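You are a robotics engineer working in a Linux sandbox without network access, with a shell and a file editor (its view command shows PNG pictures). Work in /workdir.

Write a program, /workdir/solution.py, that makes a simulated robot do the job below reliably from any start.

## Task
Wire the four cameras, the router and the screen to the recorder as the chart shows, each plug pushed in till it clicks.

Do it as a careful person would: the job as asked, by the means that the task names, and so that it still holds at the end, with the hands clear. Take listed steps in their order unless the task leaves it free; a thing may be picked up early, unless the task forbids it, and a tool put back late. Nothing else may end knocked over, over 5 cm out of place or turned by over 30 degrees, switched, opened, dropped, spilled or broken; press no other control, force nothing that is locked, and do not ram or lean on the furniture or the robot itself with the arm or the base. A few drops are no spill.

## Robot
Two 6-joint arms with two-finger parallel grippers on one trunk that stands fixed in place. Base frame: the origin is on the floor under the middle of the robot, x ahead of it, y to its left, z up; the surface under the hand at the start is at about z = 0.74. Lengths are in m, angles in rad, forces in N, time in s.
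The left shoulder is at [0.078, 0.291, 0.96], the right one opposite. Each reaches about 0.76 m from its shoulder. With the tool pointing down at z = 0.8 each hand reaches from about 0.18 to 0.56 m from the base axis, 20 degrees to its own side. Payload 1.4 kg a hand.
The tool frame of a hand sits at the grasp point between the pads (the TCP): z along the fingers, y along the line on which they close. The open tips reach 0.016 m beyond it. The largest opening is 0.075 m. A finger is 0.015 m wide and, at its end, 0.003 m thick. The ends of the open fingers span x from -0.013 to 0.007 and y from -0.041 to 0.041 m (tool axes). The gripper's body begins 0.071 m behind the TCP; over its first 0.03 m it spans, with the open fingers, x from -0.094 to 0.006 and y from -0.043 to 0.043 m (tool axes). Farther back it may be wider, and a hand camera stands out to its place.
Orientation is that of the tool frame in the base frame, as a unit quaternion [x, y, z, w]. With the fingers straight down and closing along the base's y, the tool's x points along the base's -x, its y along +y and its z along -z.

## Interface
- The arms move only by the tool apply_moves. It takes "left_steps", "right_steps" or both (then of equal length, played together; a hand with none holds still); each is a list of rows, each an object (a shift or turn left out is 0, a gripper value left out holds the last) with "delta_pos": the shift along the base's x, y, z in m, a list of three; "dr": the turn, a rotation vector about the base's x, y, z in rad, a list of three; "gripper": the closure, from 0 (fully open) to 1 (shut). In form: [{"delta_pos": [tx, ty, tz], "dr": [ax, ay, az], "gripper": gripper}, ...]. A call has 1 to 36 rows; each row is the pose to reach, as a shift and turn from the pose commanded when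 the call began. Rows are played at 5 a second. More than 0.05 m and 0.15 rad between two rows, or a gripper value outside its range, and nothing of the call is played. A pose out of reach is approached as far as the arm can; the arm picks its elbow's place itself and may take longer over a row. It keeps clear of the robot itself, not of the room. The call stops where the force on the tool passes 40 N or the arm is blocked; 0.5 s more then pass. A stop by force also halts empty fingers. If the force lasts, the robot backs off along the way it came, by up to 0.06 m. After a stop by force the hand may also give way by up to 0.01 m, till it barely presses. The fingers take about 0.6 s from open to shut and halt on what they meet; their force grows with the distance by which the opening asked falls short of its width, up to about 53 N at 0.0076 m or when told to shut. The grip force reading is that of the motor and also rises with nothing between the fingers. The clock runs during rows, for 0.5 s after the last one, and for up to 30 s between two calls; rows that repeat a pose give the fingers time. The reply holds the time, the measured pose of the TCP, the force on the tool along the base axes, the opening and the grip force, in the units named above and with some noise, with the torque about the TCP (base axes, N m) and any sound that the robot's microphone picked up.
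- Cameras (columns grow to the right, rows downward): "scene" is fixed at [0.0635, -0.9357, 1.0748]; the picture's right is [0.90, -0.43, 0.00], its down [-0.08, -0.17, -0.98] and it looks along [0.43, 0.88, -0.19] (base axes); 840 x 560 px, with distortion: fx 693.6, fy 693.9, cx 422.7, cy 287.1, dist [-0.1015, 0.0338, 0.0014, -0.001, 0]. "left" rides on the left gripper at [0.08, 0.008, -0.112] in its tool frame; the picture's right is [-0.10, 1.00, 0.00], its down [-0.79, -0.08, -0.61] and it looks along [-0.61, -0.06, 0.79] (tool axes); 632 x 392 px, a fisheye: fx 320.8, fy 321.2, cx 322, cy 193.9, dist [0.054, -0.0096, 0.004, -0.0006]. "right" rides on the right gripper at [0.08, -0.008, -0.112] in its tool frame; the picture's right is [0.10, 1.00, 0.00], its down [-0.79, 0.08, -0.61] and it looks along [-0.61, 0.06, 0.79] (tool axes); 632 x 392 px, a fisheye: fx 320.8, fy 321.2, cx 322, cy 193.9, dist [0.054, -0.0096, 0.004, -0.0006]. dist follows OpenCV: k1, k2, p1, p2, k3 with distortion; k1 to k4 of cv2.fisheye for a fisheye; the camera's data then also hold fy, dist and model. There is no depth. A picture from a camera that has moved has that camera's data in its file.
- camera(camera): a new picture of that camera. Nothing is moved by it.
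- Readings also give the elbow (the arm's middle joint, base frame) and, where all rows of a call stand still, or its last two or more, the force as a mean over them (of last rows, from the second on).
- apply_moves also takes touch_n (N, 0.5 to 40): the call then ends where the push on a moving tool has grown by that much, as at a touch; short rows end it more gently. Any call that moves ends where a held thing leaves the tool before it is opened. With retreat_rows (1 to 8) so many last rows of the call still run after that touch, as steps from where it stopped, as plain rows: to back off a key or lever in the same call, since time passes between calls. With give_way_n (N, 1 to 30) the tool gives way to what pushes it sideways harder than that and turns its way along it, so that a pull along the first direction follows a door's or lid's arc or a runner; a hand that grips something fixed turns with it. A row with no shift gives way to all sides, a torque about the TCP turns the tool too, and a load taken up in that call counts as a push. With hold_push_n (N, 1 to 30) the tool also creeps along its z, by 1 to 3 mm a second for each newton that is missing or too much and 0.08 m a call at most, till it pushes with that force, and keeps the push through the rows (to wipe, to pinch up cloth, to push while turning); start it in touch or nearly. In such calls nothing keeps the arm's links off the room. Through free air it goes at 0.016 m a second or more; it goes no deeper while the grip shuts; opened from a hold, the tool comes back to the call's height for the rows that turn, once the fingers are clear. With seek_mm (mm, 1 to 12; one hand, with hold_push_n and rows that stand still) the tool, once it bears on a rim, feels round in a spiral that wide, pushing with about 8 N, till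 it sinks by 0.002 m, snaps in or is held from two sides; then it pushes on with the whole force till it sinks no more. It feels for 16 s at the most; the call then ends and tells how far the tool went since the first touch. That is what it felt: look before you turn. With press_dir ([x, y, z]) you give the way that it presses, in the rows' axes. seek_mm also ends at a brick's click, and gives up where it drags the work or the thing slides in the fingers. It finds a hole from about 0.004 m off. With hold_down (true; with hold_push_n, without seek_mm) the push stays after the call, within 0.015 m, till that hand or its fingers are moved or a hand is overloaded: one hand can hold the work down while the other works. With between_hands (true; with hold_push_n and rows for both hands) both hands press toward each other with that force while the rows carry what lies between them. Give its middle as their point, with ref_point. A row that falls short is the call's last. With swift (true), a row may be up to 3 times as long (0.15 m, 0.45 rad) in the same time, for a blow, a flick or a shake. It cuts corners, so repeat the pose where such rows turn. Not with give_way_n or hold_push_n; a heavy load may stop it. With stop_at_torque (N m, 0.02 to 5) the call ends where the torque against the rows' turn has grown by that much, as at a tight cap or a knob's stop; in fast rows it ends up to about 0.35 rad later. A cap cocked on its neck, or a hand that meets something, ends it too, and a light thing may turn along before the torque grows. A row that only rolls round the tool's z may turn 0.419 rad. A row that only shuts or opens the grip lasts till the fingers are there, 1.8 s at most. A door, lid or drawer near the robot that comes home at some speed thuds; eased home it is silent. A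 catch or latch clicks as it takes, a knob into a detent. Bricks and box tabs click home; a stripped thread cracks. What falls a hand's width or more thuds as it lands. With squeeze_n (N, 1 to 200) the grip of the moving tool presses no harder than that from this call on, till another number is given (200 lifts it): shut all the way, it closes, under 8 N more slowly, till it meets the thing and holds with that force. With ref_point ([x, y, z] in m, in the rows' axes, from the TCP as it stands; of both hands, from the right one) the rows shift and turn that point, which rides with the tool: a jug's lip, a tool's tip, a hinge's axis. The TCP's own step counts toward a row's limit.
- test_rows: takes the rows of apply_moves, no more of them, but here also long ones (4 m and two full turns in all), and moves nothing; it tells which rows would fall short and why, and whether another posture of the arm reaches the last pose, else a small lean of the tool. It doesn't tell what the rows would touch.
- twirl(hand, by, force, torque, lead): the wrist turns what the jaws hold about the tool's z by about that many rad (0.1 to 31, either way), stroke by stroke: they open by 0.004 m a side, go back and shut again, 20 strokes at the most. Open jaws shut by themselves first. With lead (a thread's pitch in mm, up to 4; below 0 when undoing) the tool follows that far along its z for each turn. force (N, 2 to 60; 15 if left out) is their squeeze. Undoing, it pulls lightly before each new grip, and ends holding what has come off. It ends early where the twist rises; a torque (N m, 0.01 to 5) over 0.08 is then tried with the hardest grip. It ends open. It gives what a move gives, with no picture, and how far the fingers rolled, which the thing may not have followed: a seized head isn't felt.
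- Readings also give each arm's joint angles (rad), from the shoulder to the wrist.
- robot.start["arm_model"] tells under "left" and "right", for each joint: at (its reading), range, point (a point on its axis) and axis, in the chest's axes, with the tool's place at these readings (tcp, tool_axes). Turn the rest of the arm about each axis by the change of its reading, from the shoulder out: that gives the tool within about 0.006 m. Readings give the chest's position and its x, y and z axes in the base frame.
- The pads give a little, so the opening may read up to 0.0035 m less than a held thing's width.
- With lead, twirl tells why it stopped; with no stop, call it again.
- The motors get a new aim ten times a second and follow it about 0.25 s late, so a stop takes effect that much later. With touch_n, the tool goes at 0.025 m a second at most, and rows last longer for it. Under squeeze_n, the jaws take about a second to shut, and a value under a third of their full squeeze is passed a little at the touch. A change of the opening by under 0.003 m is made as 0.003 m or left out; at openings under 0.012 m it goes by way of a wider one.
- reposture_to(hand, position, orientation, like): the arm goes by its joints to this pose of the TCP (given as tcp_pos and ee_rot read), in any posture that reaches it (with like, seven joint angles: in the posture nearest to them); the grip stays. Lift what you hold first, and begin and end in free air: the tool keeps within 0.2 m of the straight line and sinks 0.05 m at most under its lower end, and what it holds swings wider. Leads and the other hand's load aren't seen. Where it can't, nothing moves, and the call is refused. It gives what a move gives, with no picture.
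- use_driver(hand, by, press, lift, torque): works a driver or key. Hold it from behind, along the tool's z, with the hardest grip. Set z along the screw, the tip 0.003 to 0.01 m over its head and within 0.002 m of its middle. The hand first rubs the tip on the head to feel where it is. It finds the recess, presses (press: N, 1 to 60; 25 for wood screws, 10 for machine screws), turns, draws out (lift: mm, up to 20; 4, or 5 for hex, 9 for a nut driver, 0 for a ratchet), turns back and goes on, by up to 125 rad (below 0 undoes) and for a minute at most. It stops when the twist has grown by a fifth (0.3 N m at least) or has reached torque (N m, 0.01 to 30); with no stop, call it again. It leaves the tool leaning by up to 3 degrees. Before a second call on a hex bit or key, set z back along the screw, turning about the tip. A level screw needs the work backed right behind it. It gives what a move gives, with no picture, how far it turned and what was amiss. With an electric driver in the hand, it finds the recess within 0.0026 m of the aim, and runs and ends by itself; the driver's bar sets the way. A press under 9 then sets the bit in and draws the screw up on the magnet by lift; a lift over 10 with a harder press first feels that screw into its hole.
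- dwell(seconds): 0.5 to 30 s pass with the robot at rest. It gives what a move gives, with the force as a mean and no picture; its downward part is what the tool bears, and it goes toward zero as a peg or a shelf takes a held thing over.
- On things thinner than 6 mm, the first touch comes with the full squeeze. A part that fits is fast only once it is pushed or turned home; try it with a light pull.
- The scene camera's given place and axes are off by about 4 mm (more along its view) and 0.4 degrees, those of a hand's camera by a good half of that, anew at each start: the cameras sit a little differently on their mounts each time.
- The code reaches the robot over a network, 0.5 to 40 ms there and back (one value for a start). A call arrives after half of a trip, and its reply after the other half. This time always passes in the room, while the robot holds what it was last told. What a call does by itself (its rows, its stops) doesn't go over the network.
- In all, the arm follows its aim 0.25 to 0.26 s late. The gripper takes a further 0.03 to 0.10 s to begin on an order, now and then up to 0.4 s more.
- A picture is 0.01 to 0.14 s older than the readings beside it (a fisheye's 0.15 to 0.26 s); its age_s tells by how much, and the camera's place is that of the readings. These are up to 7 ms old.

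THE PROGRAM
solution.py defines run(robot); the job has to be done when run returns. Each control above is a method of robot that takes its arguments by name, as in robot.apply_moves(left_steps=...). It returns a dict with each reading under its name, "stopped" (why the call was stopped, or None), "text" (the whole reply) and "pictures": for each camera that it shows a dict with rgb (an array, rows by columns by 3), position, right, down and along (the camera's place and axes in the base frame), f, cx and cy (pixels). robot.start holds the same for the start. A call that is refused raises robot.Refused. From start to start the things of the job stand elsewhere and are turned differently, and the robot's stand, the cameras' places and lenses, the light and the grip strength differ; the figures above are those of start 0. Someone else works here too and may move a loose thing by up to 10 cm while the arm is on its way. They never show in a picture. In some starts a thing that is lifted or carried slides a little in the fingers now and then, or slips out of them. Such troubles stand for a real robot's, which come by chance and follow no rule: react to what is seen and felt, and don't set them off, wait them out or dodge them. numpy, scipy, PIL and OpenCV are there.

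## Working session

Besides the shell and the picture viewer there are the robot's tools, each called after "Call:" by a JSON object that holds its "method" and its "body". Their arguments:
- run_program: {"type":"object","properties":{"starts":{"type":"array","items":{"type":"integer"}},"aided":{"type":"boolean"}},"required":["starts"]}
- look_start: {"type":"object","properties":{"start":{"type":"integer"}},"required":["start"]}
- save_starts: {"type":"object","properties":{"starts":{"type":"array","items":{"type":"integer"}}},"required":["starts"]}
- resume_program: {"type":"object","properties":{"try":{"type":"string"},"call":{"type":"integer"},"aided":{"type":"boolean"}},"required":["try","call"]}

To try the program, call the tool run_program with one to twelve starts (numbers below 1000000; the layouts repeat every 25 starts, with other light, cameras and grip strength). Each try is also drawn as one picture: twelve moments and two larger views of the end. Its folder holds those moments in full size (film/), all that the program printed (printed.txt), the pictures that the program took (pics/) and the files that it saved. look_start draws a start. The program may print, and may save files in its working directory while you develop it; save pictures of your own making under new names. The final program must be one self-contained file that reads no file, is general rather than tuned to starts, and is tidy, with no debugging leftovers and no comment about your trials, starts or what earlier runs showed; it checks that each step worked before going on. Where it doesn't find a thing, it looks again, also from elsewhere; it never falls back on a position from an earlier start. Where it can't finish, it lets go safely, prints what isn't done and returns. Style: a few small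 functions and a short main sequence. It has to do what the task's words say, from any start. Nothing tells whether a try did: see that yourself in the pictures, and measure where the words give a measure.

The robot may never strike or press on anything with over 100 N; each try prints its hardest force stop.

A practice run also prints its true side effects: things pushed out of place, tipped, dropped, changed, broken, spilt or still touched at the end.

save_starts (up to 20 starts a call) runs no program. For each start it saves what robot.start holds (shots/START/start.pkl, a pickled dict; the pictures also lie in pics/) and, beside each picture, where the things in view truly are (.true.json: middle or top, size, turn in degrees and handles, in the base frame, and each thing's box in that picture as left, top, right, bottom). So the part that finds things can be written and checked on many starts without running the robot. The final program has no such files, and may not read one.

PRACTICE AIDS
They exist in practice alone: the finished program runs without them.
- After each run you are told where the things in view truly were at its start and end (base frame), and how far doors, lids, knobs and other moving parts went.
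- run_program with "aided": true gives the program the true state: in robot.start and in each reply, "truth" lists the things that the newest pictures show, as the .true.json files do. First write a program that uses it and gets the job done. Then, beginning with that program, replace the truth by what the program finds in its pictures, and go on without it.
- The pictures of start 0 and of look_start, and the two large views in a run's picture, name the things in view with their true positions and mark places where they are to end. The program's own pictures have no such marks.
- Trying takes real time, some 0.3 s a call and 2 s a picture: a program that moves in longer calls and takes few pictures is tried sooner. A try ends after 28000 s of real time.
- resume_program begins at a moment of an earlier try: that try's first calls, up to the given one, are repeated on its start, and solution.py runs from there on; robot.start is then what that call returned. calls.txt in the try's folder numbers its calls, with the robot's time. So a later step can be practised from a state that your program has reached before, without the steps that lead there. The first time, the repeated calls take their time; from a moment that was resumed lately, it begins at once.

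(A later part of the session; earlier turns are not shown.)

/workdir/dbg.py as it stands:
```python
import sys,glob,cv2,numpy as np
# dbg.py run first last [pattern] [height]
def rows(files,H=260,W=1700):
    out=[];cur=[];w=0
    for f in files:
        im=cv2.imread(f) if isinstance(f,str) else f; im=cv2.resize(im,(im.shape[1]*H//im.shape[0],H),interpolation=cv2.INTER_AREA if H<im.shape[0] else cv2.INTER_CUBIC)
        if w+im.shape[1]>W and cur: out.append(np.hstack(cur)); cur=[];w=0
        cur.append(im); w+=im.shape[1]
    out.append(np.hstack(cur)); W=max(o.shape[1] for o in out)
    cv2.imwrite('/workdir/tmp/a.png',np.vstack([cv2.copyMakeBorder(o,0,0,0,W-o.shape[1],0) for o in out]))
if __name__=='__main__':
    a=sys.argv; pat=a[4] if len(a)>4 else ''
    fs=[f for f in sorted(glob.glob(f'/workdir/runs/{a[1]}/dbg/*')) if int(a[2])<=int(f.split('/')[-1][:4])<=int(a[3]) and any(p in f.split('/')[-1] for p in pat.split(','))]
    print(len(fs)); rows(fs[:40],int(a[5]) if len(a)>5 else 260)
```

```bash
cd /workdir && sed -n 1,420p solution.py
```

```text
"""Wire four cameras, a router and a screen to a recorder.

Everything is planned in the bench frame: its origin lies on the table under the middle of the
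recorder's front, x points into the devices, y to the left and z up.  Each arm learns where it
truly is in that frame from the labels and sockets that its hand camera sees.
"""
from collections import Counter
from dataclasses import dataclass, replace
from functools import cached_property, lru_cache
from itertools import combinations, pairwise, product

import cv2
import numpy as np
from scipy.ndimage import maximum_filter1d
from scipy.spatial import cKDTree
from scipy.spatial.transform import Rotation

# The chart: the colour of each lead, and the two sockets that it joins.  MONITOR is the screen's own socket.
CHART = {"blue": ("GATE", "1"), "yellow": ("YARD", "2"), "green": ("PORCH", "3"),
         "red": ("JETTY", "4"), "white": ("ROUTER", "NET"), "black": ("MONITOR", "SCREEN")}
# The order of work: the leads that lie under the sockets come first, and those that have to cross the others last.
ORDER = "white", "black", "green", "blue", "yellow", "red"

# The row of devices: y of each socket, all at one height in the plane x = 0.
SOCKET_Y = {"YARD": .3650, "GATE": .2899, "ROUTER": .2019, "NET": .1150, "1": .0690, "2": .0230,
            "3": -.0229, "4": -.0689, "SCREEN": -.1149, "MONITOR": -.2077, "JETTY": -.3094, "PORCH": -.3842}
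SOCKET_Z = .045
TABLE_EDGE = -.32  # x of the near edge
CORD_LENGTH = .48
HALF_LEAD = .25    # from the middle of a lead to its plugs
WIDE_OPEN = .075


# ---------------------------------------------------------------- geometry

def turn(vector):
    return cv2.Rodrigues(np.asarray(vector, float))[0]


def turn_vector(matrix):
    return Rotation.from_matrix(matrix).as_rotvec()


def unit(v):
    return v / (np.linalg.norm(v, axis=-1, keepdims=True) + 1e-12)


def wrap(angle):
    return (angle + np.pi) % (2 * np.pi) - np.pi


def excess(value, limit):
    return np.maximum(0, value - limit)


def flat(spots, z):
    """Points at this height, from x and y given as complex numbers."""
    return np.stack([spots.real, spots.imag, np.full(np.shape(spots), z)], axis=-1)


class Pose:
    """A rigid placement: position p and rotation matrix R."""

    def __init__(self, p=(0, 0, 0), R=np.eye(3)):
        self.p, self.R = np.array(p, float), R

    def __mul__(self, other):
        return Pose(self.p + self.R @ other.p, self.R @ other.R)

    def __call__(self, points):
        return np.asarray(points) @ self.R.T + self.p

    def inverse(self):
        return Pose(-self.p @ self.R, self.R.T)

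    def shifted(self, x=0., y=0., z=0.):
        return Pose(self.p + (x, y, z), self.R)

    def nudged(self, step):
        """This pose after a shift and a turn (six numbers) in its own axes."""
        return self * Pose(step[:3], turn(step[3:]))

    def step_to(self, other):
        between = self.inverse() * other
        return np.r_[between.p, turn_vector(between.R)]

    @property
    def spot(self):
        return complex(*self.p[:2])

    @property
    def heading(self):
        return np.arctan2(self.R[1, 0], self.R[0, 0])


def level(p, yaw=0.):
    return Pose(p, turn([0, 0, yaw]))


def tool_pose(p, yaw, tilt):
    """The fingers point down, then swing forward by tilt; forward is the direction yaw."""
    return Pose(p, turn([0, 0, yaw]) @ turn([0, np.pi - tilt, 0]))


def tool_yaw(tool):
    return np.arctan2(-tool.R[0, 1], tool.R[1, 1])


def slopes(function, x, h=1e-5):
    """The value of a vector function and its Jacobian."""
    value = function(x)
    return value, np.stack([(function(x + h * e) - value) / h for e in np.eye(len(x))], axis=1)


def robust_fit(misfit, x, information, rounds=6):
    """Minimise misfit (in standard deviations) with a Gaussian prior about zero; outliers fade."""
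    for k in range(rounds):
        e, J = slopes(misfit, x)
        scale = max(2., 1.5 * np.median(abs(e))) if k < rounds - 2 else 2.
        w = 1 / (1 + (e / scale) ** 2)
        known = J.T @ (J * w[:, None]) + information
        x = x - np.linalg.solve(known, J.T @ (w * e) + information @ x)
    return x, np.linalg.inv(known)


def peak_offset(a, b, c):
    return (a - c) / (2 * (a - 2 * b + c) - 1e-9)


# ---------------------------------------------------------------- pictures

def finger_corners(side, opening):
    """Corners of a hull round one finger (side is 1 or -1), in the tool frame."""
    hull = np.array([(.006, 0, .016), (.006, .003, .016), (-.003, 0, .016), (-.003, .003, .016),
                     (.003, 0, -.071), (.003, .026, -.056), (.003, .026, -.068), (-.07, 0, -.071)])
    return (hull + (0, opening / 2, 0)) * (1, side, 1)


class View:
    """A picture of a hand camera with its lens and its place in the bench frame."""

    def __init__(self, picture, pose, mount, opening):
        self.rgb = picture["rgb"]
        self.focal = np.array([picture["f"], picture["fy"]])
        self.centre = np.array([picture["cx"], picture["cy"]])
        self.lens = np.array(picture["dist"], float)
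        self.pose, self.mount, self.opening = pose, mount, opening
        self.marks, self.likenesses, self.leads = [], {}, {}

    def pixels(self, points, pose=None):
        pose = pose or self.pose
        v = (np.asarray(points) - pose.p) @ pose.R
        r = np.hypot(v[..., 0], v[..., 1]) + 1e-12
        a = np.arctan2(r, v[..., 2])
        bent = a * np.polyval(np.r_[self.lens[::-1], 1], a * a)
        return v[..., :2] * (bent / r)[..., None] * self.focal + self.centre

    def rays(self, pixels):
        v = (np.asarray(pixels) - self.centre) / self.focal
        a = bent = np.linalg.norm(v, axis=-1, keepdims=True) + 1e-12
        for _ in range(4):
            a = bent / np.polyval(np.r_[self.lens[::-1], 1], a * a)
        return np.concatenate([v / bent * np.sin(a), np.cos(a)], axis=-1) @ self.pose.R.T

    def at_height(self, pixels, z):
        rays = self.rays(pixels)
        return self.pose.p + rays * (z - self.pose.p[2]) / np.minimum(rays[..., 2:], -1e-3)

    @cached_property
    def grey(self):
        return cv2.cvtColor(self.rgb, cv2.COLOR_RGB2GRAY).astype(np.float32)

    @cached_property
    def smooth(self):
        return cv2.GaussianBlur(self.rgb.astype(np.float32), (0, 0), .7)

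    @cached_property
    def shades(self):
        return np.log(self.smooth + 10)

    @cached_property
    def clear(self):
        """1 where the camera looks past its own gripper, else 0."""
        mask = np.ones(self.rgb.shape[:2], np.uint8)
        body = [(x, y, z) for x in (-.094, -.04, .006) for y in np.linspace(-.046, .046, 5) for z in (-.069, -.11)]
        for part in (finger_corners(1, self.opening), finger_corners(-1, self.opening), body):
            cv2.fillConvexPoly(mask, cv2.convexHull(self.pixels(part, self.mount).round().astype(np.int32)), 0)
        return cv2.erode(mask, np.ones((7, 7), np.uint8)).astype(np.float32)


def sample(image, pixels):
    """The image's values at these pixels; zero outside it."""
    where = np.asarray(pixels, np.float32)
    values = cv2.remap(image, where.reshape(len(where), -1, 2), None, cv2.INTER_LINEAR)
    return values.reshape(where.shape[:-1] + image.shape[2:])


# ---------------------------------------------------------------- the fronts of the devices

# Print on the fronts: text, y and z of its middle, width and height (mm); light ink 1, dark ink -1.
PRINT = [("YARD", 365.6, 65.05, 40, 10.6, -1), ("GATE", 290.1, 65.1, 40, 10.6, -1),
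         ("ROUTER", 201.8, 65, 40, 7, -1), ("NET", 114.8, 65.2, 33, 11.6, 1), ("1", 68.9, 65.1, 8.5, 11.6, 1),
         ("2", 23.5, 65.15, 8.5, 11.6, 1), ("3", -22.6, 64.75, 8.7, 11.6, 1), ("4", -69.1, 64.75, 9.3, 11.6, 1),
         ("SCREEN", -114.4, 65.1, 40, 7, 1), ("SCREEN", -207.35, 65, 40, 7, 1),
         ("JETTY", -309.15, 65, 40, 9, -1), ("PORCH", -384, 65.05, 40, 8, -1), ("4", 43.3, 15.9, 7, 8.7, 1),
         ("CAMERA", 9, 16.2, 54.5, 8.7, 1), ("RECORDER", -57.9, 16.1, 71, 8.7, 1)]
# The typeface: blank before, width of and blank after each letter, in thousandths of its size.
LETTERS = dict(A=(25, 672, 25), C=(41, 651, 30), D=(67, 613, 42), E=(67, 561, 39), G=(41, 681, 56),
               H=(67, 588, 67), J=(15, 475, 66), M=(67, 699, 67), N=(67, 588, 67), O=(41, 695, 42),
               P=(67, 566, 34), R=(67, 635, 20), S=(29, 599, 39), T=(11, 589, 11), U=(60, 601, 61),
               Y=(17, 633, 17))
DOTS = 8  # dots per millimetre in the drawings of the marks


def draw_letter(letter):
    sheet = np.zeros((160, 160), np.uint8)
    cv2.putText(sheet, letter, (20, 110), cv2.FONT_HERSHEY_SIMPLEX, 3.4, 255, 15)
    if letter == "1":
        cv2.line(sheet, (38, 110), (76, 110), 255, 13)
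    x, y, w, h = cv2.boundingRect(sheet)
    return sheet[y:y + h, x:x + w] / 255


def draw_word(text, width, height):
    ends = np.cumsum([LETTERS.get(letter, (40, 476, 40)) for letter in text]).reshape(-1, 3)[:, :2]
    ends = ((ends - ends.min()) / np.ptp(ends) * width * DOTS).round().astype(int)
    sheet = np.zeros((int(height * DOTS), ends.max()))
    for letter, (a, b) in zip(text, ends):
        sheet[:, a:b] = cv2.resize(draw_letter(letter), (b - a, len(sheet)), interpolation=cv2.INTER_AREA)
    return sheet


def draw_socket(name):
    width, height = (15.2, 5.8) if name in CHART["black"] else (13, 9.3)
    rim, hole = (-.3, -1) if name in ("YARD", "GATE", "ROUTER", "JETTY", "PORCH") else (.8, -.3)
    return np.pad(np.full((int(height * DOTS), int(width * DOTS)), float(hole)), 7, constant_values=rim)


def with_margin(sheet):
    spare = [int(np.ceil(n / DOTS / 2 + 2)) * 2 * DOTS - n for n in sheet.shape]
    return np.pad(sheet, [(n // 2, n - n // 2) for n in spare]).astype(np.float32)


@lru_cache(None)
def front_marks():
    """Every label and socket, as its place in the bench frame and a drawing of it."""
    words = [((.0003, y / 1000, z / 1000), ink * draw_word(text, w, h)) for text, y, z, w, h, ink in PRINT]
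    sockets = [((0, y, SOCKET_Z), draw_socket(name)) for name, y in SOCKET_Y.items()]
    return [(np.array(place), with_margin(sheet)) for place, sheet in words + sockets]


def match_mark(view, place, drawing, reach, grain):
    """Where on the front plane the view shows this mark, within reach (mm across and up), or None."""
    half = np.array(drawing.shape) / DOTS / 2000
    probe = view.pixels(place + [(0, 0, 0), (0, .001, 0), (0, 0, .001)])
    blur = np.linalg.norm(np.linalg.inv((probe[1:] - probe[0]).T), axis=1)
    if reach[0] < 20:
        area = [(0, a * half[1], b * half[0]) for a in np.linspace(-1, 1, 7) for b in (-1, 1)]
        if blur.max() > 2.6 or sample(view.clear, view.pixels(place + area)).min() < .5:
            return None
    blur = np.minimum(blur, 2) * DOTS * .9
    wanted = cv2.GaussianBlur(drawing, (0, 0), sigmaX=blur[0], sigmaY=blur[1], borderType=cv2.BORDER_REPLICATE)
    wanted = cv2.resize(wanted, None, fx=1 / DOTS / grain, fy=1 / DOTS / grain, interpolation=cv2.INTER_AREA)
    spare = (np.array(reach) / grain).astype(int)
    y, z = np.meshgrid(*[((n - 1) / 2 - np.arange(n)) * grain / 1000 for n in wanted.shape[::-1] + 2 * spare])
    seen = sample(view.grey, view.pixels(place + np.dstack([0 * y, y, z])))
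    score = cv2.matchTemplate(seen, wanted, cv2.TM_CCOEFF_NORMED)
    _, best, _, (i, j) = cv2.minMaxLoc(score)
    if best < .65 or not (0 < i < 2 * spare[0] and 0 < j < 2 * spare[1]):
        return None
    at = np.array([i + peak_offset(*score[j, i - 1:i + 2]), j + peak_offset(*score[j - 1:j + 2, i])])
    return place + np.r_[0, (spare - at) * grain / 1000]


def match_marks(view, reach, grain):
    """Marks that the view shows and that agree with one another: their places and their pixels."""
    pairs = [(place, match_mark(view, place, drawing, reach, grain)) for place, drawing in front_marks()]
    pairs = np.array([pair for pair in pairs if pair[1] is not None]).reshape(-1, 2, 3)
    if reach[0] > 5:
        a, b = (pairs[..., 1] + 1j * pairs[..., 2]).T
        agreed = np.zeros(len(a), bool)
        for i, j in combinations(range(len(a)), 2):
            stretch = (b[i] - b[j]) / (a[i] - a[j])
            near = abs(b[i] + stretch * (a - a[i]) - b) < .005
            if abs(stretch - 1) < .2 and near.sum() > agreed.sum():
                agreed = near
        pairs = pairs[agreed]
    return pairs[:, 0], view.pixels(pairs[:, 1])


# ---------------------------------------------------------------- where an arm truly is

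JOINTS = [0, 1, 3, 4, 5, 6]  # the readings that belong to moving joints


class ArmModel:
    """Kinematics of one arm and a running estimate of how the true arm departs from its readings."""

    OFFSET, BENCH, MOUNT, SAG, PLAY = slice(0, 6), slice(6, 12), slice(12, 18), 18, slice(19, 25)
    PLAY_SPREAD = np.array([.003, .002, .003, .004, .004, .004])
    WAIST = Pose((.08, 0, .65))  # where the stand bends under a push
    STAND_EDGE = .151, .854      # x and z of the stand's upper front edge
    # Balls round the hand (middle in the tool frame, radius) that the robot keeps off itself.
    BALLS = np.array([(.086, 0, -.124, .028), (0, .016, 0, .026), (0, -.016, 0, .026),
                      (-.013, .021, -.056, .04), (-.013, -.021, -.056, .04), (-.07, 0, -.08, .06)])

    def __init__(self, start, side):
        model, picture = start["arm_model"][side], start["pictures"][side]
        chest = np.array(start["chest position"])
        self.rest = np.array(model["at"])[JOINTS]
        self.limits = np.array(model["range"])[JOINTS].T
        self.points = np.array(model["point"])[JOINTS] + chest
        self.axes = unit(np.array(model["axis"])[JOINTS])
        self.rest_tool = Pose(chest + model["tcp"], turn(turn_vector(np.array(model["tool_axes"]).T)))
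        camera = np.array([picture[axis] for axis in ("right", "down", "along")]).T
        self.q = np.array(start[side + "_joint angles"])[JOINTS]
        self.given_mount = self.read_tool(self.q).inverse() * Pose(picture["position"], turn(turn_vector(camera)))
        self.sway = Pose()
        self.state = np.zeros(25)
        self.state[self.OFFSET] = 0, .004, .012, 0, 0, 0
        self.state[self.BENCH] = .5, -.05, .74, 0, 0, 0
        self.state[self.SAG] = .04
        spread = np.r_[.008, .008, .012, .06, .03, .06, .1, .15, .006, .003, .003, .04,
                       [.0015] * 3, [.003] * 3, .02, self.PLAY_SPREAD]
        self.doubt = np.diag(spread ** 2)

    def links(self, q):
        """How each link has moved from rest at these joint angles."""
        moved, result = Pose(), []
        for point, axis, angle in zip(self.points, self.axes, q - self.rest):
            R = turn(axis * angle)
            moved = moved * Pose(point - R @ point, R)
            result.append(moved)
        return result

    def read_tool(self, q):
        """The tool in the base frame, as the robot itself reckons it."""
        return self.links(q)[-1] * self.rest_tool

    def bench(self, state=None):
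        return self.sway.nudged((self.state if state is None else state)[self.BENCH])

    def mount(self, state=None):
        return self.given_mount.nudged((self.state if state is None else state)[self.MOUNT])

    def true_angles(self, q, state):
        angles = q + state[self.OFFSET] + state[self.PLAY]
        angles[1] += state[self.SAG] * (.26 * np.sin(q[1]) + .25 * np.sin(q[1] + q[2]) - .35)
        return angles

    def tool(self, q, state=None):
        """The true tool in the bench frame."""
        state = self.state if state is None else state
        return self.bench(state).inverse() * self.read_tool(self.true_angles(q, state))

    def camera(self, state=None):
        return self.tool(self.q, state) * self.mount(state)

    def solve(self, tool, q=None):
        """Joint readings that put the true tool at this pose, or None."""
        goal = self.bench() * tool
        if q is None:
            out = goal.p - self.points[0]
            bearing = np.arctan2(out[1], out[0])
            q = np.array([bearing, .7, 1.5, .5, 1.57, wrap(bearing - tool_yaw(goal))])
            q[[0, 5]] *= self.axes[0, 2]
        for _ in range(25):
            links = self.links(self.true_angles(q, self.state))
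            now = links[-1] * self.rest_tool
            miss = np.r_[goal.p - now.p, cv2.Rodrigues(goal.R @ now.R.T)[0].ravel()]
            if abs(miss).max() < 3e-5:
                return q
            axes = np.array([link.R @ axis for link, axis in zip(links, self.axes)])
            arms = now.p - np.array([link(point) for link, point in zip(links, self.points)])
            J = np.vstack([np.cross(axes, arms).T, axes.T])
            step = np.linalg.solve(J.T @ J + 1e-6 * np.eye(6), J.T @ miss)
            q = q + step * min(1, .4 / abs(step).max())
        return None

    def body_gap(self, q):
        """How far the hand is from the stand and from its own upper arm, both as read and in truth."""
        links = self.links(q)
        tools = links[-1] * self.rest_tool, self.read_tool(self.true_angles(q, self.state))
        balls = np.array([tool(self.BALLS[:, :3]) for tool in tools])
        upper_arm = links[1](np.linspace(*self.points[1:3], 14))
        to_arm = np.linalg.norm(balls[:, :, None] - upper_arm, axis=3).min(axis=2) - .048
        to_stand = np.linalg.norm(np.maximum(balls[..., ::2] - self.STAND_EDGE, 0), axis=2)
        return (np.minimum(to_arm, to_stand) - self.BALLS[:, 3]).min()

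    def leeway(self, q):
        """How far (rad) these angles are from a joint limit, a straight elbow and the robot's body."""
        if q is None:
            return -1.
        return min((q - self.limits[0]).min(), (self.limits[1] - q).min(), q[2] - .45, 10 * self.body_gap(q))

    def moved_to(self, q, lean):
        """Take new readings and the stand's backward lean; what was known of a joint's play fades as it turns."""
        self.sway = self.WAIST * Pose(R=turn([0, lean, 0])) * self.WAIST.inverse()
        keep = np.ones(25)
        keep[self.PLAY] = .97 * np.exp(-abs(q - self.q) / .1)
        self.q, self.state = q, self.state * keep
        self.doubt = self.doubt * np.outer(keep, keep)
        self.doubt[self.PLAY, self.PLAY] += np.diag(self.PLAY_SPREAD ** 2 * (1 - keep[self.PLAY] ** 2))

    def learn(self, view, first=None):
        """Place the view by the marks in it and improve the estimate; first holds rough matches, if any."""
        expected = self.camera()
        _, H = slopes(lambda state: expected.step_to(self.camera(state)), self.state)
        spread = H @ self.doubt @ H.T
        prior, step = np.linalg.inv(spread), np.zeros(6)
        stages = [(None, None, 2.)] * (first is not None) + [((10, 10), .5, .5), ((2, 2), .25, .15)]
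        for reach, grain, noise in stages:
            places, pixels = match_marks(view, reach, grain) if reach else first
            if len(places) < 2:
                view.pose = expected
                return
            step, left = robust_fit(lambda s: (view.pixels(places, expected.nudged(s)) - pixels).ravel() / noise,
                                    step, prior, 6 if reach else 12)
            view.pose = expected.nudged(step)
        marks = places[np.linalg.norm(view.pixels(places) - pixels, axis=1) < .7]
```

Call:
{"method": "run_program", "body": {"starts": [225,226,228,229,230,232,234,237,239,242,244,246]}}

```text
start 225: the program ran to its end; ended at 1085 s after 722 calls; force stops 0; side effects: none; picture: runs/051_start225/film.png
truly, at the start (base frame, m): blue lead middle [0.384, 0.187, 0.744]; blue plug middle [0.29, 0.068, 0.746], turned 152.0 degrees; blue plug middle [0.319, 0.052, 0.747], turned 147.0 degrees; yellow lead middle [0.401, -0.243, 0.743]; yellow plug middle [0.384, -0.092, 0.746], turned 0.0 degrees; yellow plug middle [0.424, -0.094, 0.746], turned -2.0 degrees; green lead middle [0.215, -0.191, 0.73]; green plug middle [0.288, -0.061, 0.747], turned -37.0 degrees; green plug middle [0.319, -0.085, 0.746], turned -38.0 degrees; red lead middle [0.4, 0.15, 0.745]; red plug middle [0.375, 0.003, 0.746], turned 179.0 degrees; red plug middle [0.414, -0.002, 0.746], turned 179.0 degrees; white lead middle [0.503, 0.187, 0.744]; white plug middle [0.455, 0.048, 0.746], turned 163.0 degrees; white plug middle [0.493, 0.036, 0.746], turned 163.0 degrees; black lead middle [0.462, -0.288, 0.744]
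truly, at the end (base frame, m): blue lead middle [0.405, 0.127, 0.762]; blue plug middle [0.536, 0.029, 0.785], turned -91.0 degrees; blue plug middle [0.536, 0.249, 0.785], turned -88.0 degrees; yellow lead middle [0.418, 0.152, 0.766]; yellow plug middle [0.536, 0.324, 0.785], turned -87.0 degrees; yellow plug middle [0.536, -0.017, 0.785], turned -90.0 degrees; green lead middle [0.426, -0.241, 0.762]; green plug middle [0.536, -0.064, 0.785], turned -89.0 degrees; green plug middle [0.536, -0.425, 0.785], turned -92.0 degrees; red lead middle [0.403, -0.226, 0.761]; red plug middle [0.536, -0.35, 0.785], turned -90.0 degrees; red plug middle [0.536, -0.109, 0.785], turned -90.0 degrees; white lead middle [0.402, 0.162, 0.759]; white plug middle [0.536, 0.075, 0.785], turned -91.0 degrees; white plug middle [0.536, 0.162, 0.785], turned -90.0 degrees; black lead middle [0.391, -0.198, 0.756]

start 226: the program ran to its end; ended at 1723 s after 1138 calls; force stops 0; side effects: none; picture: runs/051_start226/film.png
truly, at the start (base frame, m): blue lead middle [0.255, 0.177, 0.743]; blue plug middle [0.262, 0.026, 0.746], turned -170.0 degrees; blue plug middle [0.301, 0.033, 0.746], turned -170.0 degrees; yellow lead middle [0.291, -0.381, 0.743]; yellow plug middle [0.328, -0.235, 0.746], turned -20.0 degrees; yellow plug middle [0.345, -0.244, 0.746], turned -13.0 degrees; green lead middle [0.378, -0.262, 0.748]; green plug middle [0.292, -0.142, 0.746], turned 28.0 degrees; green plug middle [0.327, -0.122, 0.746], turned 30.0 degrees; red lead middle [0.34, 0.11, 0.743]; red plug middle [0.325, -0.04, 0.746], turned -178.0 degrees; red plug middle [0.365, -0.039, 0.746], turned -178.0 degrees; white lead middle [0.446, 0.135, 0.743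]; white plug middle [0.429, -0.01, 0.746], turned 172.0 degrees; white plug middle [0.468, -0.016, 0.746], turned 172.0 degrees; black lead middle [0.399, -0.277, 0.743]
truly, at the end (base frame, m): blue lead middle [0.365, 0.088, 0.757]; blue plug middle [0.486, -0.021, 0.785], turned -91.0 degrees; blue plug middle [0.487, 0.2, 0.785], turned 90.0 degrees; yellow lead middle [0.379, 0.094, 0.76]; yellow plug middle [0.486, 0.274, 0.785], turned -88.0 degrees; yellow plug middle [0.486, -0.067, 0.785], turned -91.0 degrees; green lead middle [0.391, -0.31, 0.773]; green plug middle [0.486, -0.114, 0.785], turned 91.0 degrees; green plug middle [0.486, -0.475, 0.785], turned -92.0 degrees; red lead middle [0.351, -0.289, 0.763]; red plug middle [0.486, -0.4, 0.785], turned -91.0 degrees; red plug middle [0.486, -0.159, 0.785], turned -90.0 degrees; white lead middle [0.414, 0.122, 0.774]; white plug middle [0.486, 0.025, 0.785], turned -90.0 degrees; white plug middle [0.485, 0.113, 0.785], turned -93.0 degrees; black lead middle [0.343, -0.258, 0.759]
blue lead to GATE: a cord holds the plug back
yellow lead to YARD: the fingers did not close on the lead alone

start 228: the program ran to its end; ended at 1832 s after 1190 calls; force stops 0; side effects: dc green lead a on the floor; dc green lead b on the floor; picture: runs/051_start228/film.png
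truly, at the start (base frame, m): blue lead middle [0.34, 0.044, 0.743]; blue plug middle [0.285, -0.097, 0.746], turned 166.0 degrees; blue plug middle [0.324, -0.106, 0.746], turned 166.0 degrees; yellow lead middle [0.404, -0.393, 0.743]; yellow plug middle [0.384, -0.244, 0.746], turned 0.0 degrees; yellow plug middle [0.424, -0.244, 0.746], turned 0.0 degrees; green lead middle [0.305, -0.455, 0.743]; green plug middle [0.296, -0.305, 0.746], turned -4.0 degrees; green plug middle [0.336, -0.308, 0.746], turned -4.0 degrees; red lead middle [0.408, 0.02, 0.744]; red plug middle [0.369, -0.125, 0.746], turned 173.0 degrees; red plug middle [0.409, -0.132, 0.746], turned 174.0 degrees; white lead middle [0.457, 0.052, 0.744]; white plug middle [0.484, -0.094, 0.746], turned -165.0 degrees; white plug middle [0.514, -0.089, 0.746], turned -165.0 degrees; black lead middle [0.5, -0.463, 0.743]
truly, at the end (base frame, m): blue lead middle [0.402, -0.012, 0.758]; blue plug middle [0.536, -0.121, 0.785], turned -91.0 degrees; blue plug middle [0.536, 0.099, 0.785], turned -89.0 degrees; yellow lead middle [0.419, 0.003, 0.765]; yellow plug middle [0.536, 0.174, 0.785], turned -89.0 degrees; yellow plug middle [0.536, -0.167, 0.785], turned -91.0 degrees; green lead middle [0.235, -0.458, 0.003]; green plug middle [0.272, -0.299, 0.006], turned 178.0 degrees; green plug middle [0.188, -0.321, 0.008], turned 172.0 degrees; red lead middle [0.4, -0.376, 0.761]; red plug middle [0.536, -0.5, 0.785], turned -91.0 degrees; red plug middle [0.536, -0.259, 0.785], turned -90.0 degrees; white lead middle [0.392, -0.021, 0.759]; white plug middle [0.536, -0.075, 0.785], turned -91.0 degrees; white plug middle [0.536, 0.012, 0.785], turned -90.0 degrees; black lead middle [0.426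, -0.277, 0.762]
green lead to PORCH: a cord holds the plug back
green lead to PORCH: the lead is not in sight
green lead to PORCH: the lead is not in sight
green lead to PORCH: the lead is not in sight
green lead to PORCH: the lead is not in sight
green lead to 3: the lead is not in sight
green lead to 3: the lead is not in sight
green lead to 3: the lead is not in sight
green lead to 3: the lead is not in sight
not done: no plug is home in 3
not done: no plug is home in PORCH

start 229: the program ran to its end; ended at 1078 s after 717 calls; force stops 0; side effects: none; picture: runs/051_start229/film.png
truly, at the start (base frame, m): blue lead middle [0.346, 0.153, 0.744]; blue plug middle [0.254, 0.035, 0.746], turned 155.0 degrees; blue plug middle [0.281, 0.017, 0.747], turned 147.0 degrees; yellow lead middle [0.371, -0.301, 0.743]; yellow plug middle [0.332, -0.157, 0.746], turned 6.0 degrees; yellow plug middle [0.373, -0.149, 0.746], turned 3.0 degrees; green lead middle [0.302, -0.29, 0.743]; green plug middle [0.245, -0.147, 0.746], turned 19.0 degrees; green plug middle [0.282, -0.144, 0.746], turned 15.0 degrees; red lead middle [0.356, 0.112, 0.745]; red plug middle [0.334, -0.036, 0.746], turned -180.0 degrees; red plug middle [0.374, -0.039, 0.746], turned 178.0 degrees; white lead middle [0.461, 0.129, 0.744]; white plug middle [0.423, -0.011, 0.746], turned 163.0 degrees; white plug middle [0.461, -0.023, 0.746], turned 163.0 degrees; black lead middle [0.446, -0.371, 0.743]
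truly, at the end (base frame, m): blue lead middle [0.37, 0.059, 0.764]; blue plug middle [0.486, -0.021, 0.785], turned -90.0 degrees; blue plug middle [0.486, 0.199, 0.785], turned -88.0 degrees; yellow lead middle [0.369, 0.105, 0.766]; yellow plug middle [0.486, 0.274, 0.785], turned -89.0 degrees; yellow plug middle [0.486, -0.067, 0.785], turned -91.0 degrees; green lead middle [0.376, -0.294, 0.762]; green plug middle [0.486, -0.114, 0.785], turned -88.0 degrees; green plug middle [0.486, -0.474, 0.785], turned -92.0 degrees; red lead middle [0.363, -0.28, 0.783]; red plug middle [0.486, -0.4, 0.785], turned -91.0 degrees; red plug middle [0.486, -0.159, 0.785], turned 90.0 degrees; white lead middle [0.346, 0.09, 0.76]; white plug middle [0.486, 0.025, 0.785], turned -91.0 degrees; white plug middle [0.486, 0.111, 0.785], turned -88.0 degrees; black lead middle [0.341, -0.247, 0.756]

start 230: the program ran to its end; ended at 1069 s after 702 calls; force stops 0; side effects: none; picture: runs/051_start230/film.png
truly, at the start (base frame, m): blue lead middle [0.355, 0.103, 0.743]; blue plug middle [0.273, -0.024, 0.746], turned 155.0 degrees; blue plug middle [0.309, -0.041, 0.746], turned 155.0 degrees; yellow lead middle [0.404, -0.293, 0.743]; yellow plug middle [0.384, -0.144, 0.746], turned 0.0 degrees; yellow plug middle [0.424, -0.144, 0.746], turned 0.0 degrees; green lead middle [0.347, -0.366, 0.743]; green plug middle [0.288, -0.227, 0.746], turned 16.0 degrees; green plug middle [0.326, -0.216, 0.746], turned 16.0 degrees; red lead middle [0.496, 0.203, 0.743]; red plug middle [0.477, 0.053, 0.746], turned -180.0 degrees; red plug middle [0.517, 0.054, 0.746], turned -180.0 degrees; white lead middle [0.512, 0.109, 0.745]; white plug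 middle [0.467, -0.027, 0.746], turned 157.0 degrees; white plug middle [0.504, -0.043, 0.746], turned 157.0 degrees; black lead middle [0.488, -0.324, 0.743]
truly, at the end (base frame, m): blue lead middle [0.399, 0.084, 0.76]; blue plug middle [0.536, -0.021, 0.785], turned -91.0 degrees; blue plug middle [0.536, 0.199, 0.785], turned -88.0 degrees; yellow lead middle [0.419, 0.101, 0.767]; yellow plug middle [0.536, 0.274, 0.785], turned -88.0 degrees; yellow plug middle [0.536, -0.067, 0.785], turned -90.0 degrees; green lead middle [0.426, -0.284, 0.764]; green plug middle [0.536, -0.113, 0.785], turned -89.0 degrees; green plug middle [0.536, -0.474, 0.785], turned -92.0 degrees; red lead middle [0.4, -0.281, 0.762]; red plug middle [0.536, -0.4, 0.785], turned -92.0 degrees; red plug middle [0.536, -0.159, 0.785], turned -90.0 degrees; white lead middle [0.392, 0.051, 0.76]; white plug middle [0.536, 0.025, 0.785], turned -90.0 degrees; white plug middle [0.536, 0.111, 0.785], turned -89.0 degrees; black lead middle [0.394, -0.23, 0.757]

start 232: the program ran to its end; ended at 1316 s after 882 calls; force stops 0; side effects: none; picture: runs/051_start232/film.png
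truly, at the start (base frame, m): blue lead middle [0.332, 0.253, 0.744]; blue plug middle [0.327, 0.102, 0.746], turned -174.0 degrees; blue plug middle [0.367, 0.106, 0.746], turned -175.0 degrees; yellow lead middle [0.393, -0.218, 0.743]; yellow plug middle [0.385, -0.067, 0.746], turned 0.0 degrees; yellow plug middle [0.425, -0.072, 0.746], turned -5.0 degrees; green lead middle [0.319, -0.292, 0.743]; green plug middle [0.283, -0.145, 0.746], turned 6.0 degrees; green plug middle [0.323, -0.141, 0.746], turned 6.0 degrees; red lead middle [0.363, 0.154, 0.743]; red plug middle [0.349, 0.004, 0.746], turned -178.0 degrees; red plug middle [0.389, 0.005, 0.746], turned -178.0 degrees; white lead middle [0.48, 0.171, 0.743]; white plug middle [0.462, 0.021, 0.746], turned -179.0 degrees; white plug middle [0.502, 0.022, 0.746], turned -179.0 degrees; black lead middle [0.465, -0.246, 0.743]
truly, at the end (base frame, m): blue lead middle [0.398, 0.134, 0.761]; blue plug middle [0.536, 0.029, 0.785], turned -90.0 degrees; blue plug middle [0.536, 0.25, 0.785], turned -89.0 degrees; yellow lead middle [0.419, 0.151, 0.767]; yellow plug middle [0.536, 0.324, 0.785], turned -88.0 degrees; yellow plug middle [0.536, -0.017, 0.785], turned -91.0 degrees; green lead middle [0.426, -0.241, 0.764]; green plug middle [0.536, -0.063, 0.785], turned -89.0 degrees; green plug middle [0.536, -0.425, 0.785], turned -91.0 degrees; red lead middle [0.416, -0.234, 0.766]; red plug middle [0.536, -0.109, 0.785], turned -90.0 degrees; red plug middle [0.535, -0.35, 0.785], turned -91.0 degrees; white lead middle [0.404, 0.115, 0.763]; white plug middle [0.536, 0.076, 0.785], turned -92.0 degrees; white plug middle [0.536, 0.162, 0.785], turned -91.0 degrees; black lead middle [0.391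, -0.196, 0.757]
blue lead to 1: a cord holds the plug back

start 234: the program ran to its end; ended at 1098 s after 749 calls; force stops 0; side effects: none; picture: runs/051_start234/film.png
truly, at the start (base frame, m): blue lead middle [0.356, 0.192, 0.743]; blue plug middle [0.304, 0.05, 0.746], turned 167.0 degrees; blue plug middle [0.343, 0.042, 0.746], turned 167.0 degrees; yellow lead middle [0.4, -0.244, 0.743]; yellow plug middle [0.384, -0.093, 0.746], turned 1.0 degrees; yellow plug middle [0.424, -0.097, 0.746], turned -2.0 degrees; green lead middle [0.279, -0.3, 0.743]; green plug middle [0.306, -0.151, 0.746], turned -18.0 degrees; green plug middle [0.344, -0.164, 0.746], turned -18.0 degrees; red lead middle [0.417, 0.163, 0.743]; red plug middle [0.384, 0.016, 0.746], turned 175.0 degrees; red plug middle [0.424, 0.012, 0.746], turned 175.0 degrees; white lead middle [0.503, 0.137, 0.743]; white plug middle [0.472, -0.006, 0.746], turned 166.0 degrees; white plug middle [0.511, -0.015, 0.746], turned 166.0 degrees; black lead middle [0.467, -0.244, 0.743]
truly, at the end (base frame, m): blue lead middle [0.402, 0.125, 0.761]; blue plug middle [0.536, 0.029, 0.785], turned -90.0 degrees; blue plug middle [0.536, 0.25, 0.785], turned -89.0 degrees; yellow lead middle [0.439, 0.154, 0.768]; yellow plug middle [0.536, -0.017, 0.785], turned -91.0 degrees; yellow plug middle [0.536, 0.324, 0.785], turned -88.0 degrees; green lead middle [0.425, -0.24, 0.765]; green plug middle [0.536, -0.063, 0.785], turned -89.0 degrees; green plug middle [0.536, -0.425, 0.785], turned -92.0 degrees; red lead middle [0.407, -0.232, 0.778]; red plug middle [0.536, -0.35, 0.785], turned -92.0 degrees; red plug middle [0.536, -0.109, 0.785], turned 90.0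 degrees; white lead middle [0.409, 0.141, 0.757]; white plug middle [0.536, 0.075, 0.785], turned -91.0 degrees; white plug middle [0.536, 0.161, 0.785], turned -90.0 degrees; black lead middle [0.391, -0.198, 0.757]

start 237: the program ran to its end; ended at 1065 s after 709 calls; force stops 0; side effects: none; picture: runs/051_start237/film.png
truly, at the start (base frame, m): blue lead middle [0.366, 0.29, 0.744]; blue plug middle [0.27, 0.171, 0.746], turned 147.0 degrees; blue plug middle [0.301, 0.157, 0.746], turned 149.0 degrees; yellow lead middle [0.354, -0.193, 0.743]; yellow plug middle [0.334, -0.044, 0.746], turned 0.0 degrees; yellow plug middle [0.374, -0.044, 0.746], turned 0.0 degrees; green lead middle [0.221, -0.25, 0.743]; green plug middle [0.239, -0.101, 0.746], turned -14.0 degrees; green plug middle [0.278, -0.111, 0.746], turned -14.0 degrees; red lead middle [0.407, 0.186, 0.745]; red plug middle [0.326, 0.063, 0.746], turned 161.0 degrees; red plug middle [0.373, 0.033, 0.746], turned 161.0 degrees; white lead middle [0.431, 0.221, 0.745]; white plug middle [0.418, 0.073, 0.747], turned -173.0 degrees; white plug middle [0.459, 0.071, 0.746], turned 180.0 degrees; black lead middle [0.438, -0.169, 0.743]
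truly, at the end (base frame, m): blue lead middle [0.356, 0.18, 0.763]; blue plug middle [0.486, 0.079, 0.785], turned -91.0 degrees; blue plug middle [0.486, 0.299, 0.785], turned -88.0 degrees; yellow lead middle [0.391, 0.19, 0.779]; yellow plug middle [0.486, 0.033, 0.785], turned 89.0 degrees; yellow plug middle [0.486, 0.374, 0.785], turned -88.0 degrees; green lead middle [0.375, -0.196, 0.763]; green plug middle [0.486, -0.014, 0.785], turned -89.0 degrees; green plug middle [0.486, -0.375, 0.785], turned -92.0 degrees; red lead middle [0.373, -0.193, 0.786]; red plug middle [0.486, -0.3, 0.785], turned -90.0 degrees; red plug middle [0.486, -0.059, 0.785], turned 91.0 degrees; white lead middle [0.344, 0.18, 0.759]; white plug middle [0.486, 0.125, 0.785], turned -91.0 degrees; white plug middle [0.486, 0.211, 0.785], turned -89.0 degrees; black lead middle [0.343, -0.135, 0.758]
red lead to JETTY: the fingers did not close on the lead alone

start 239: the program ran to its end; ended at 1008 s after 666 calls; force stops 0; side effects: none; picture: runs/051_start239/film.png
truly, at the start (base frame, m): blue lead middle [0.3, 0.118, 0.743]; blue plug middle [0.304, -0.033, 0.746], turned -171.0 degrees; blue plug middle [0.344, -0.027, 0.746], turned -171.0 degrees; yellow lead middle [0.404, -0.293, 0.743]; yellow plug middle [0.384, -0.144, 0.746], turned 0.0 degrees; yellow plug middle [0.424, -0.144, 0.746], turned 0.0 degrees; green lead middle [0.239, -0.28, 0.741]; green plug middle [0.266, -0.131, 0.746], turned -18.0 degrees; green plug middle [0.304, -0.144, 0.746], turned -18.0 degrees; red lead middle [0.416, 0.14, 0.744]; red plug middle [0.383, -0.011, 0.746], turned 174.0 degrees; red plug middle [0.423, -0.007, 0.746], turned -179.0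 degrees; white lead middle [0.471, 0.198, 0.744]; white plug middle [0.468, 0.047, 0.746], turned -176.0 degrees; white plug middle [0.507, 0.052, 0.746], turned -172.0 degrees; black lead middle [0.485, -0.338, 0.743]
truly, at the end (base frame, m): blue lead middle [0.399, 0.083, 0.762]; blue plug middle [0.536, -0.021, 0.785], turned -90.0 degrees; blue plug middle [0.536, 0.199, 0.785], turned -88.0 degrees; yellow lead middle [0.419, 0.093, 0.764]; yellow plug middle [0.535, 0.274, 0.785], turned -87.0 degrees; yellow plug middle [0.536, -0.067, 0.785], turned -91.0 degrees; green lead middle [0.425, -0.293, 0.764]; green plug middle [0.536, -0.114, 0.785], turned -89.0 degrees; green plug middle [0.536, -0.474, 0.785], turned -92.0 degrees; red lead middle [0.403, -0.286, 0.767]; red plug middle [0.536, -0.159, 0.785], turned 90.0 degrees; red plug middle [0.536, -0.4, 0.785], turned 90.0 degrees; white lead middle [0.391, 0.069, 0.766]; white plug middle [0.536, 0.025, 0.785], turned -90.0 degrees; white plug middle [0.536, 0.111, 0.785], turned -90.0 degrees; black lead middle [0.393, -0.23, 0.757]

start 242: the program ran to its end; ended at 1926 s after 1253 calls; force stops 0; side effects: none; picture: runs/051_start242/film.png
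truly, at the start (base frame, m): blue lead middle [0.326, 0.127, 0.744]; blue plug middle [0.264, -0.018, 0.746], turned 156.0 degrees; blue plug middle [0.289, -0.01, 0.746], turned 156.0 degrees; yellow lead middle [0.354, -0.325, 0.743]; yellow plug middle [0.334, -0.176, 0.746], turned 0.0 degrees; yellow plug middle [0.374, -0.176, 0.746], turned 0.0 degrees; green lead middle [0.276, -0.332, 0.743]; green plug middle [0.255, -0.183, 0.746], turned 0.0 degrees; green plug middle [0.295, -0.183, 0.746], turned 0.0 degrees; red lead middle [0.355, 0.143, 0.745]; red plug middle [0.346, -0.009, 0.746], turned 177.0 degrees; red plug middle [0.38, -0.002, 0.746], turned 179.0 degrees; white lead middle [0.44, 0.135, 0.743]; white plug middle [0.424, -0.011, 0.746], turned 174.0 degrees; white plug middle [0.464, -0.015, 0.746], turned 174.0 degrees; black lead middle [0.447, -0.355, 0.743]
truly, at the end (base frame, m): blue lead middle [0.361, 0.056, 0.768]; blue plug middle [0.486, -0.022, 0.785], turned -89.0 degrees; blue plug middle [0.486, 0.199, 0.785], turned -88.0 degrees; yellow lead middle [0.391, 0.102, 0.782]; yellow plug middle [0.486, -0.066, 0.785], turned -92.0 degrees; yellow plug middle [0.486, 0.274, 0.785], turned -88.0 degrees; green lead middle [0.376, -0.293, 0.762]; green plug middle [0.486, -0.114, 0.785], turned -89.0 degrees; green plug middle [0.486, -0.474, 0.785], turned -92.0 degrees; red lead middle [0.405, -0.302, 0.786]; red plug middle [0.486, -0.16, 0.785], turned 92.0 degrees; red plug middle [0.486, -0.4, 0.784], turned -90.0 degrees; white lead middle [0.344, 0.08, 0.759]; white plug middle [0.486, 0.025, 0.785], turned -90.0 degrees; white plug middle [0.486, 0.111, 0.785], turned -89.0 degrees; black lead middle [0.341,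 -0.251, 0.766]
red lead to JETTY: a cord holds the plug back
red lead to JETTY: a cord holds the plug back
red lead to JETTY: the fingers did not close on the lead alone

start 244: the program ran to its end; ended at 1137 s after 764 calls; force stops 0; side effects: none; picture: runs/051_start244/film.png
truly, at the start (base frame, m): blue lead middle [0.329, 0.113, 0.743]; blue plug middle [0.311, -0.036, 0.746], turned 179.0 degrees; blue plug middle [0.342, -0.037, 0.746], turned -178.0 degrees; yellow lead middle [0.417, -0.422, 0.743]; yellow plug middle [0.375, -0.277, 0.746], turned 9.0 degrees; yellow plug middle [0.415, -0.271, 0.746], turned 9.0 degrees; green lead middle [0.294, -0.31, 0.743]; green plug middle [0.312, -0.161, 0.746], turned -15.0 degrees; green plug middle [0.35, -0.171, 0.746], turned -15.0 degrees; red lead middle [0.385, 0.124, 0.744]; red plug middle [0.395, -0.028, 0.746], turned -168.0 degrees; red plug middle [0.433, -0.018, 0.746], turned -166.0 degrees; white lead middle [0.482, 0.112, 0.743]; white plug middle [0.479, -0.039, 0.746], turned -174.0 degrees; white plug middle [0.519, -0.034, 0.746], turned -174.0 degrees; black lead middle [0.47, -0.317, 0.743]
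truly, at the end (base frame, m): blue lead middle [0.4, 0.037, 0.76]; blue plug middle [0.536, -0.071, 0.785], turned -90.0 degrees; blue plug middle [0.536, 0.15, 0.785], turned -89.0 degrees; yellow lead middle [0.444, 0.053, 0.769]; yellow plug middle [0.536, -0.117, 0.785], turned -91.0 degrees; yellow plug middle [0.536, 0.224, 0.785], turned -89.0 degrees; green lead middle [0.426, -0.345, 0.764]; green plug middle [0.536, -0.164, 0.785], turned -89.0 degrees; green plug middle [0.536, -0.525, 0.785], turned -91.0 degrees; red lead middle [0.408, -0.334, 0.78]; red plug middle [0.536, -0.45, 0.785], turned -91.0 degrees; red plug middle [0.536, -0.209, 0.785], turned 90.0 degrees; white lead middle [0.391, 0.019, 0.758]; white plug middle [0.536, -0.025, 0.785], turned -90.0 degrees; white plug middle [0.536, 0.062, 0.785], turned -90.0 degrees; black lead middle [0.392, -0.291, 0.757]

start 246: the program ran to its end; ended at 1114 s after 731 calls; force stops 0; side effects: none; picture: runs/051_start246/film.png
truly, at the start (base frame, m): blue lead middle [0.301, 0.116, 0.743]; blue plug middle [0.3, -0.036, 0.746], turned 177.0 degrees; blue plug middle [0.341, -0.027, 0.746], turned -173.0 degrees; yellow lead middle [0.402, -0.328, 0.743]; yellow plug middle [0.382, -0.179, 0.746], turned 0.0 degrees; yellow plug middle [0.422, -0.179, 0.746], turned 0.0 degrees; green lead middle [0.264, -0.275, 0.743]; green plug middle [0.261, -0.124, 0.746], turned -6.0 degrees; green plug middle [0.301, -0.129, 0.746], turned -6.0 degrees; red lead middle [0.406, 0.167, 0.743]; red plug middle [0.377, 0.019, 0.746], turned 177.0 degrees; red plug middle [0.416, 0.017, 0.746], turned 179.0 degrees; white lead middle [0.493, 0.166, 0.743]; white plug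 middle [0.461, 0.018, 0.746], turned 175.0 degrees; white plug middle [0.501, 0.015, 0.746], turned 175.0 degrees; black lead middle [0.504, -0.368, 0.743]
truly, at the end (base frame, m): blue lead middle [0.399, 0.084, 0.762]; blue plug middle [0.536, -0.021, 0.785], turned -90.0 degrees; blue plug middle [0.536, 0.199, 0.785], turned -89.0 degrees; yellow lead middle [0.434, 0.103, 0.773]; yellow plug middle [0.536, -0.067, 0.785], turned -91.0 degrees; yellow plug middle [0.536, 0.274, 0.785], turned -88.0 degrees; green lead middle [0.43, -0.301, 0.762]; green plug middle [0.536, -0.114, 0.785], turned -88.0 degrees; green plug middle [0.536, -0.475, 0.785], turned -92.0 degrees; red lead middle [0.451, -0.253, 0.765]; red plug middle [0.536, -0.4, 0.785], turned -91.0 degrees; red plug middle [0.536, -0.159, 0.785], turned -90.0 degrees; white lead middle [0.39, 0.064, 0.759]; white plug middle [0.535, 0.025, 0.785], turned -90.0 degrees; white plug middle [0.536, 0.111, 0.785], turned -89.0 degrees; black lead middle [0.393, -0.242, 0.755]
```

View /workdir/runs/051_start228/film.png

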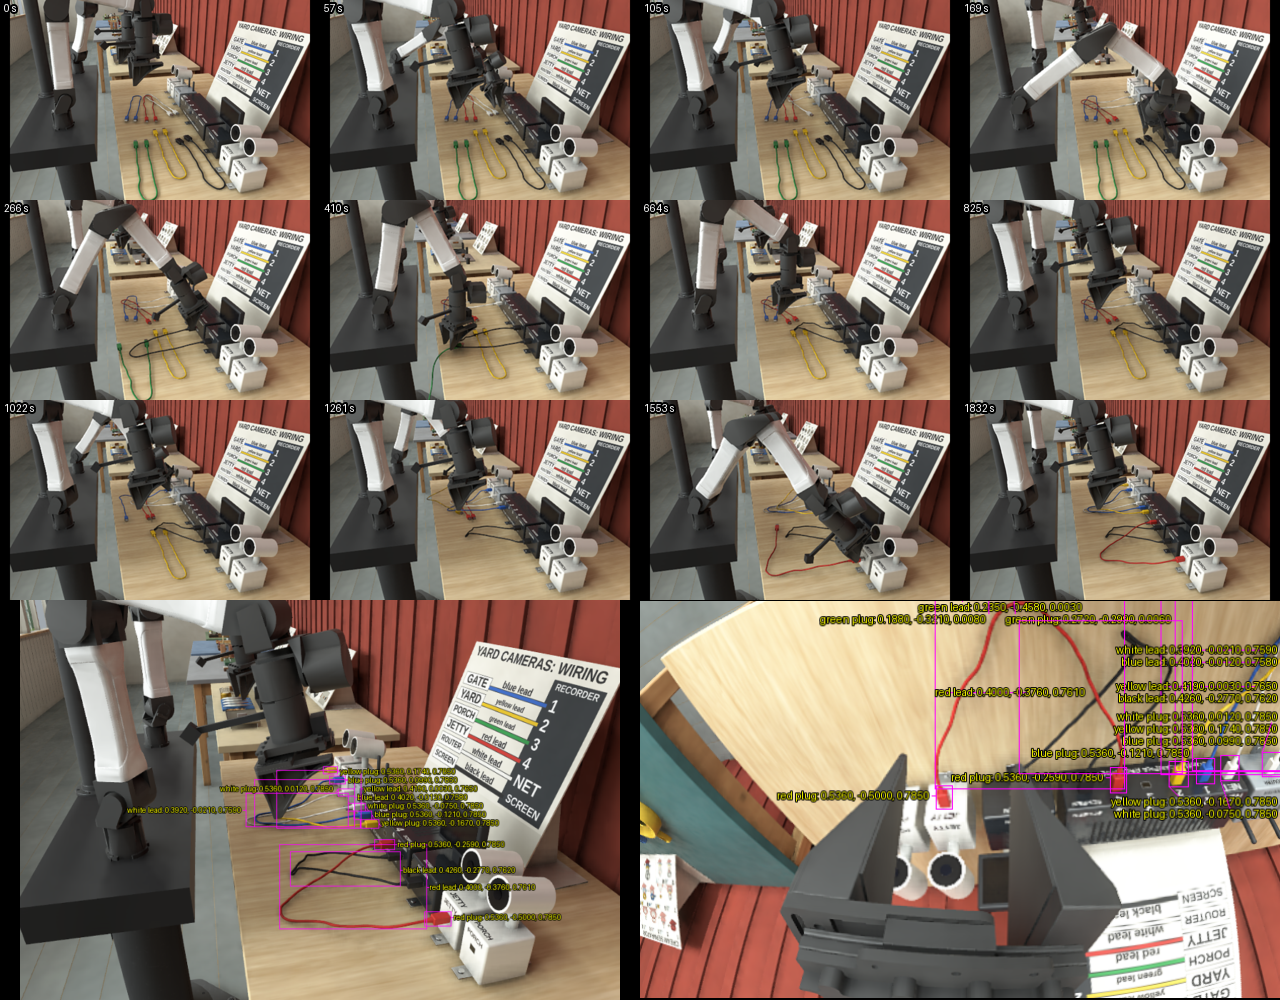

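```bash
cd /workdir && ls src && wc -l src/*.py && cat pv.py && ls runs/051_start228 && head -5 runs/051_start228/calls.txt
```

```text
10_geometry.py
20_view.py
30_model.py
40_plugs.py
45_held.py
50_arm.py
60_pick.py
62_haul.py
65_regrip.py
70_insert.py
80_main.py
  129 src/10_geometry.py
  161 src/20_view.py
  154 src/30_model.py
  245 src/40_plugs.py
  122 src/45_held.py
  305 src/50_arm.py
  505 src/60_pick.py
   73 src/62_haul.py
   81 src/65_regrip.py
  151 src/70_insert.py
  113 src/80_main.py
 2039 total
# pv.py 038/206 t0 t1 [step] : hand pictures of a self-contained run between two times
from dev import *
from dbg import rows
import glob,json
d='runs/'+sys.argv[1].replace('/','_start'); t0,t1=map(float,sys.argv[2:4]); step=int(sys.argv[4]) if len(sys.argv)>4 else 1
C=[l.split() for l in open(d+'/calls.txt') if l[0].isdigit()]
T=[float(c[1]) for c in C if c[3]=='camera']
F=sorted(glob.glob(d+'/pics/*.png'),key=lambda f:int(os.path.basename(f).split('_')[0]))[3:]
print(len(T),len(F))
ims=[]
for t,f in [(t,f) for t,f in zip(T,F) if t0<=t<=t1][::step]:
    im=cv2.imread(f)[::-1,::-1].copy(); p=json.load(open(f[:-4]+'.json'))['position']
    cv2.putText(im,f'{t:.0f} {os.path.basename(f)[:-4]} {p[0]:.2f} {p[1]:.2f} {p[2]:.2f}',(3,24),0,.9,(0,255,0),2); ims.append(im)
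rows(ims,int(os.environ.get('H',230)))
calls.txt
film
film.png
pics
printed.txt
solution.py
1 3.6 s apply_moves
2 5.8 s apply_moves
3 8.7 s apply_moves
4 8.7 s camera
5 14.2 s apply_moves
```

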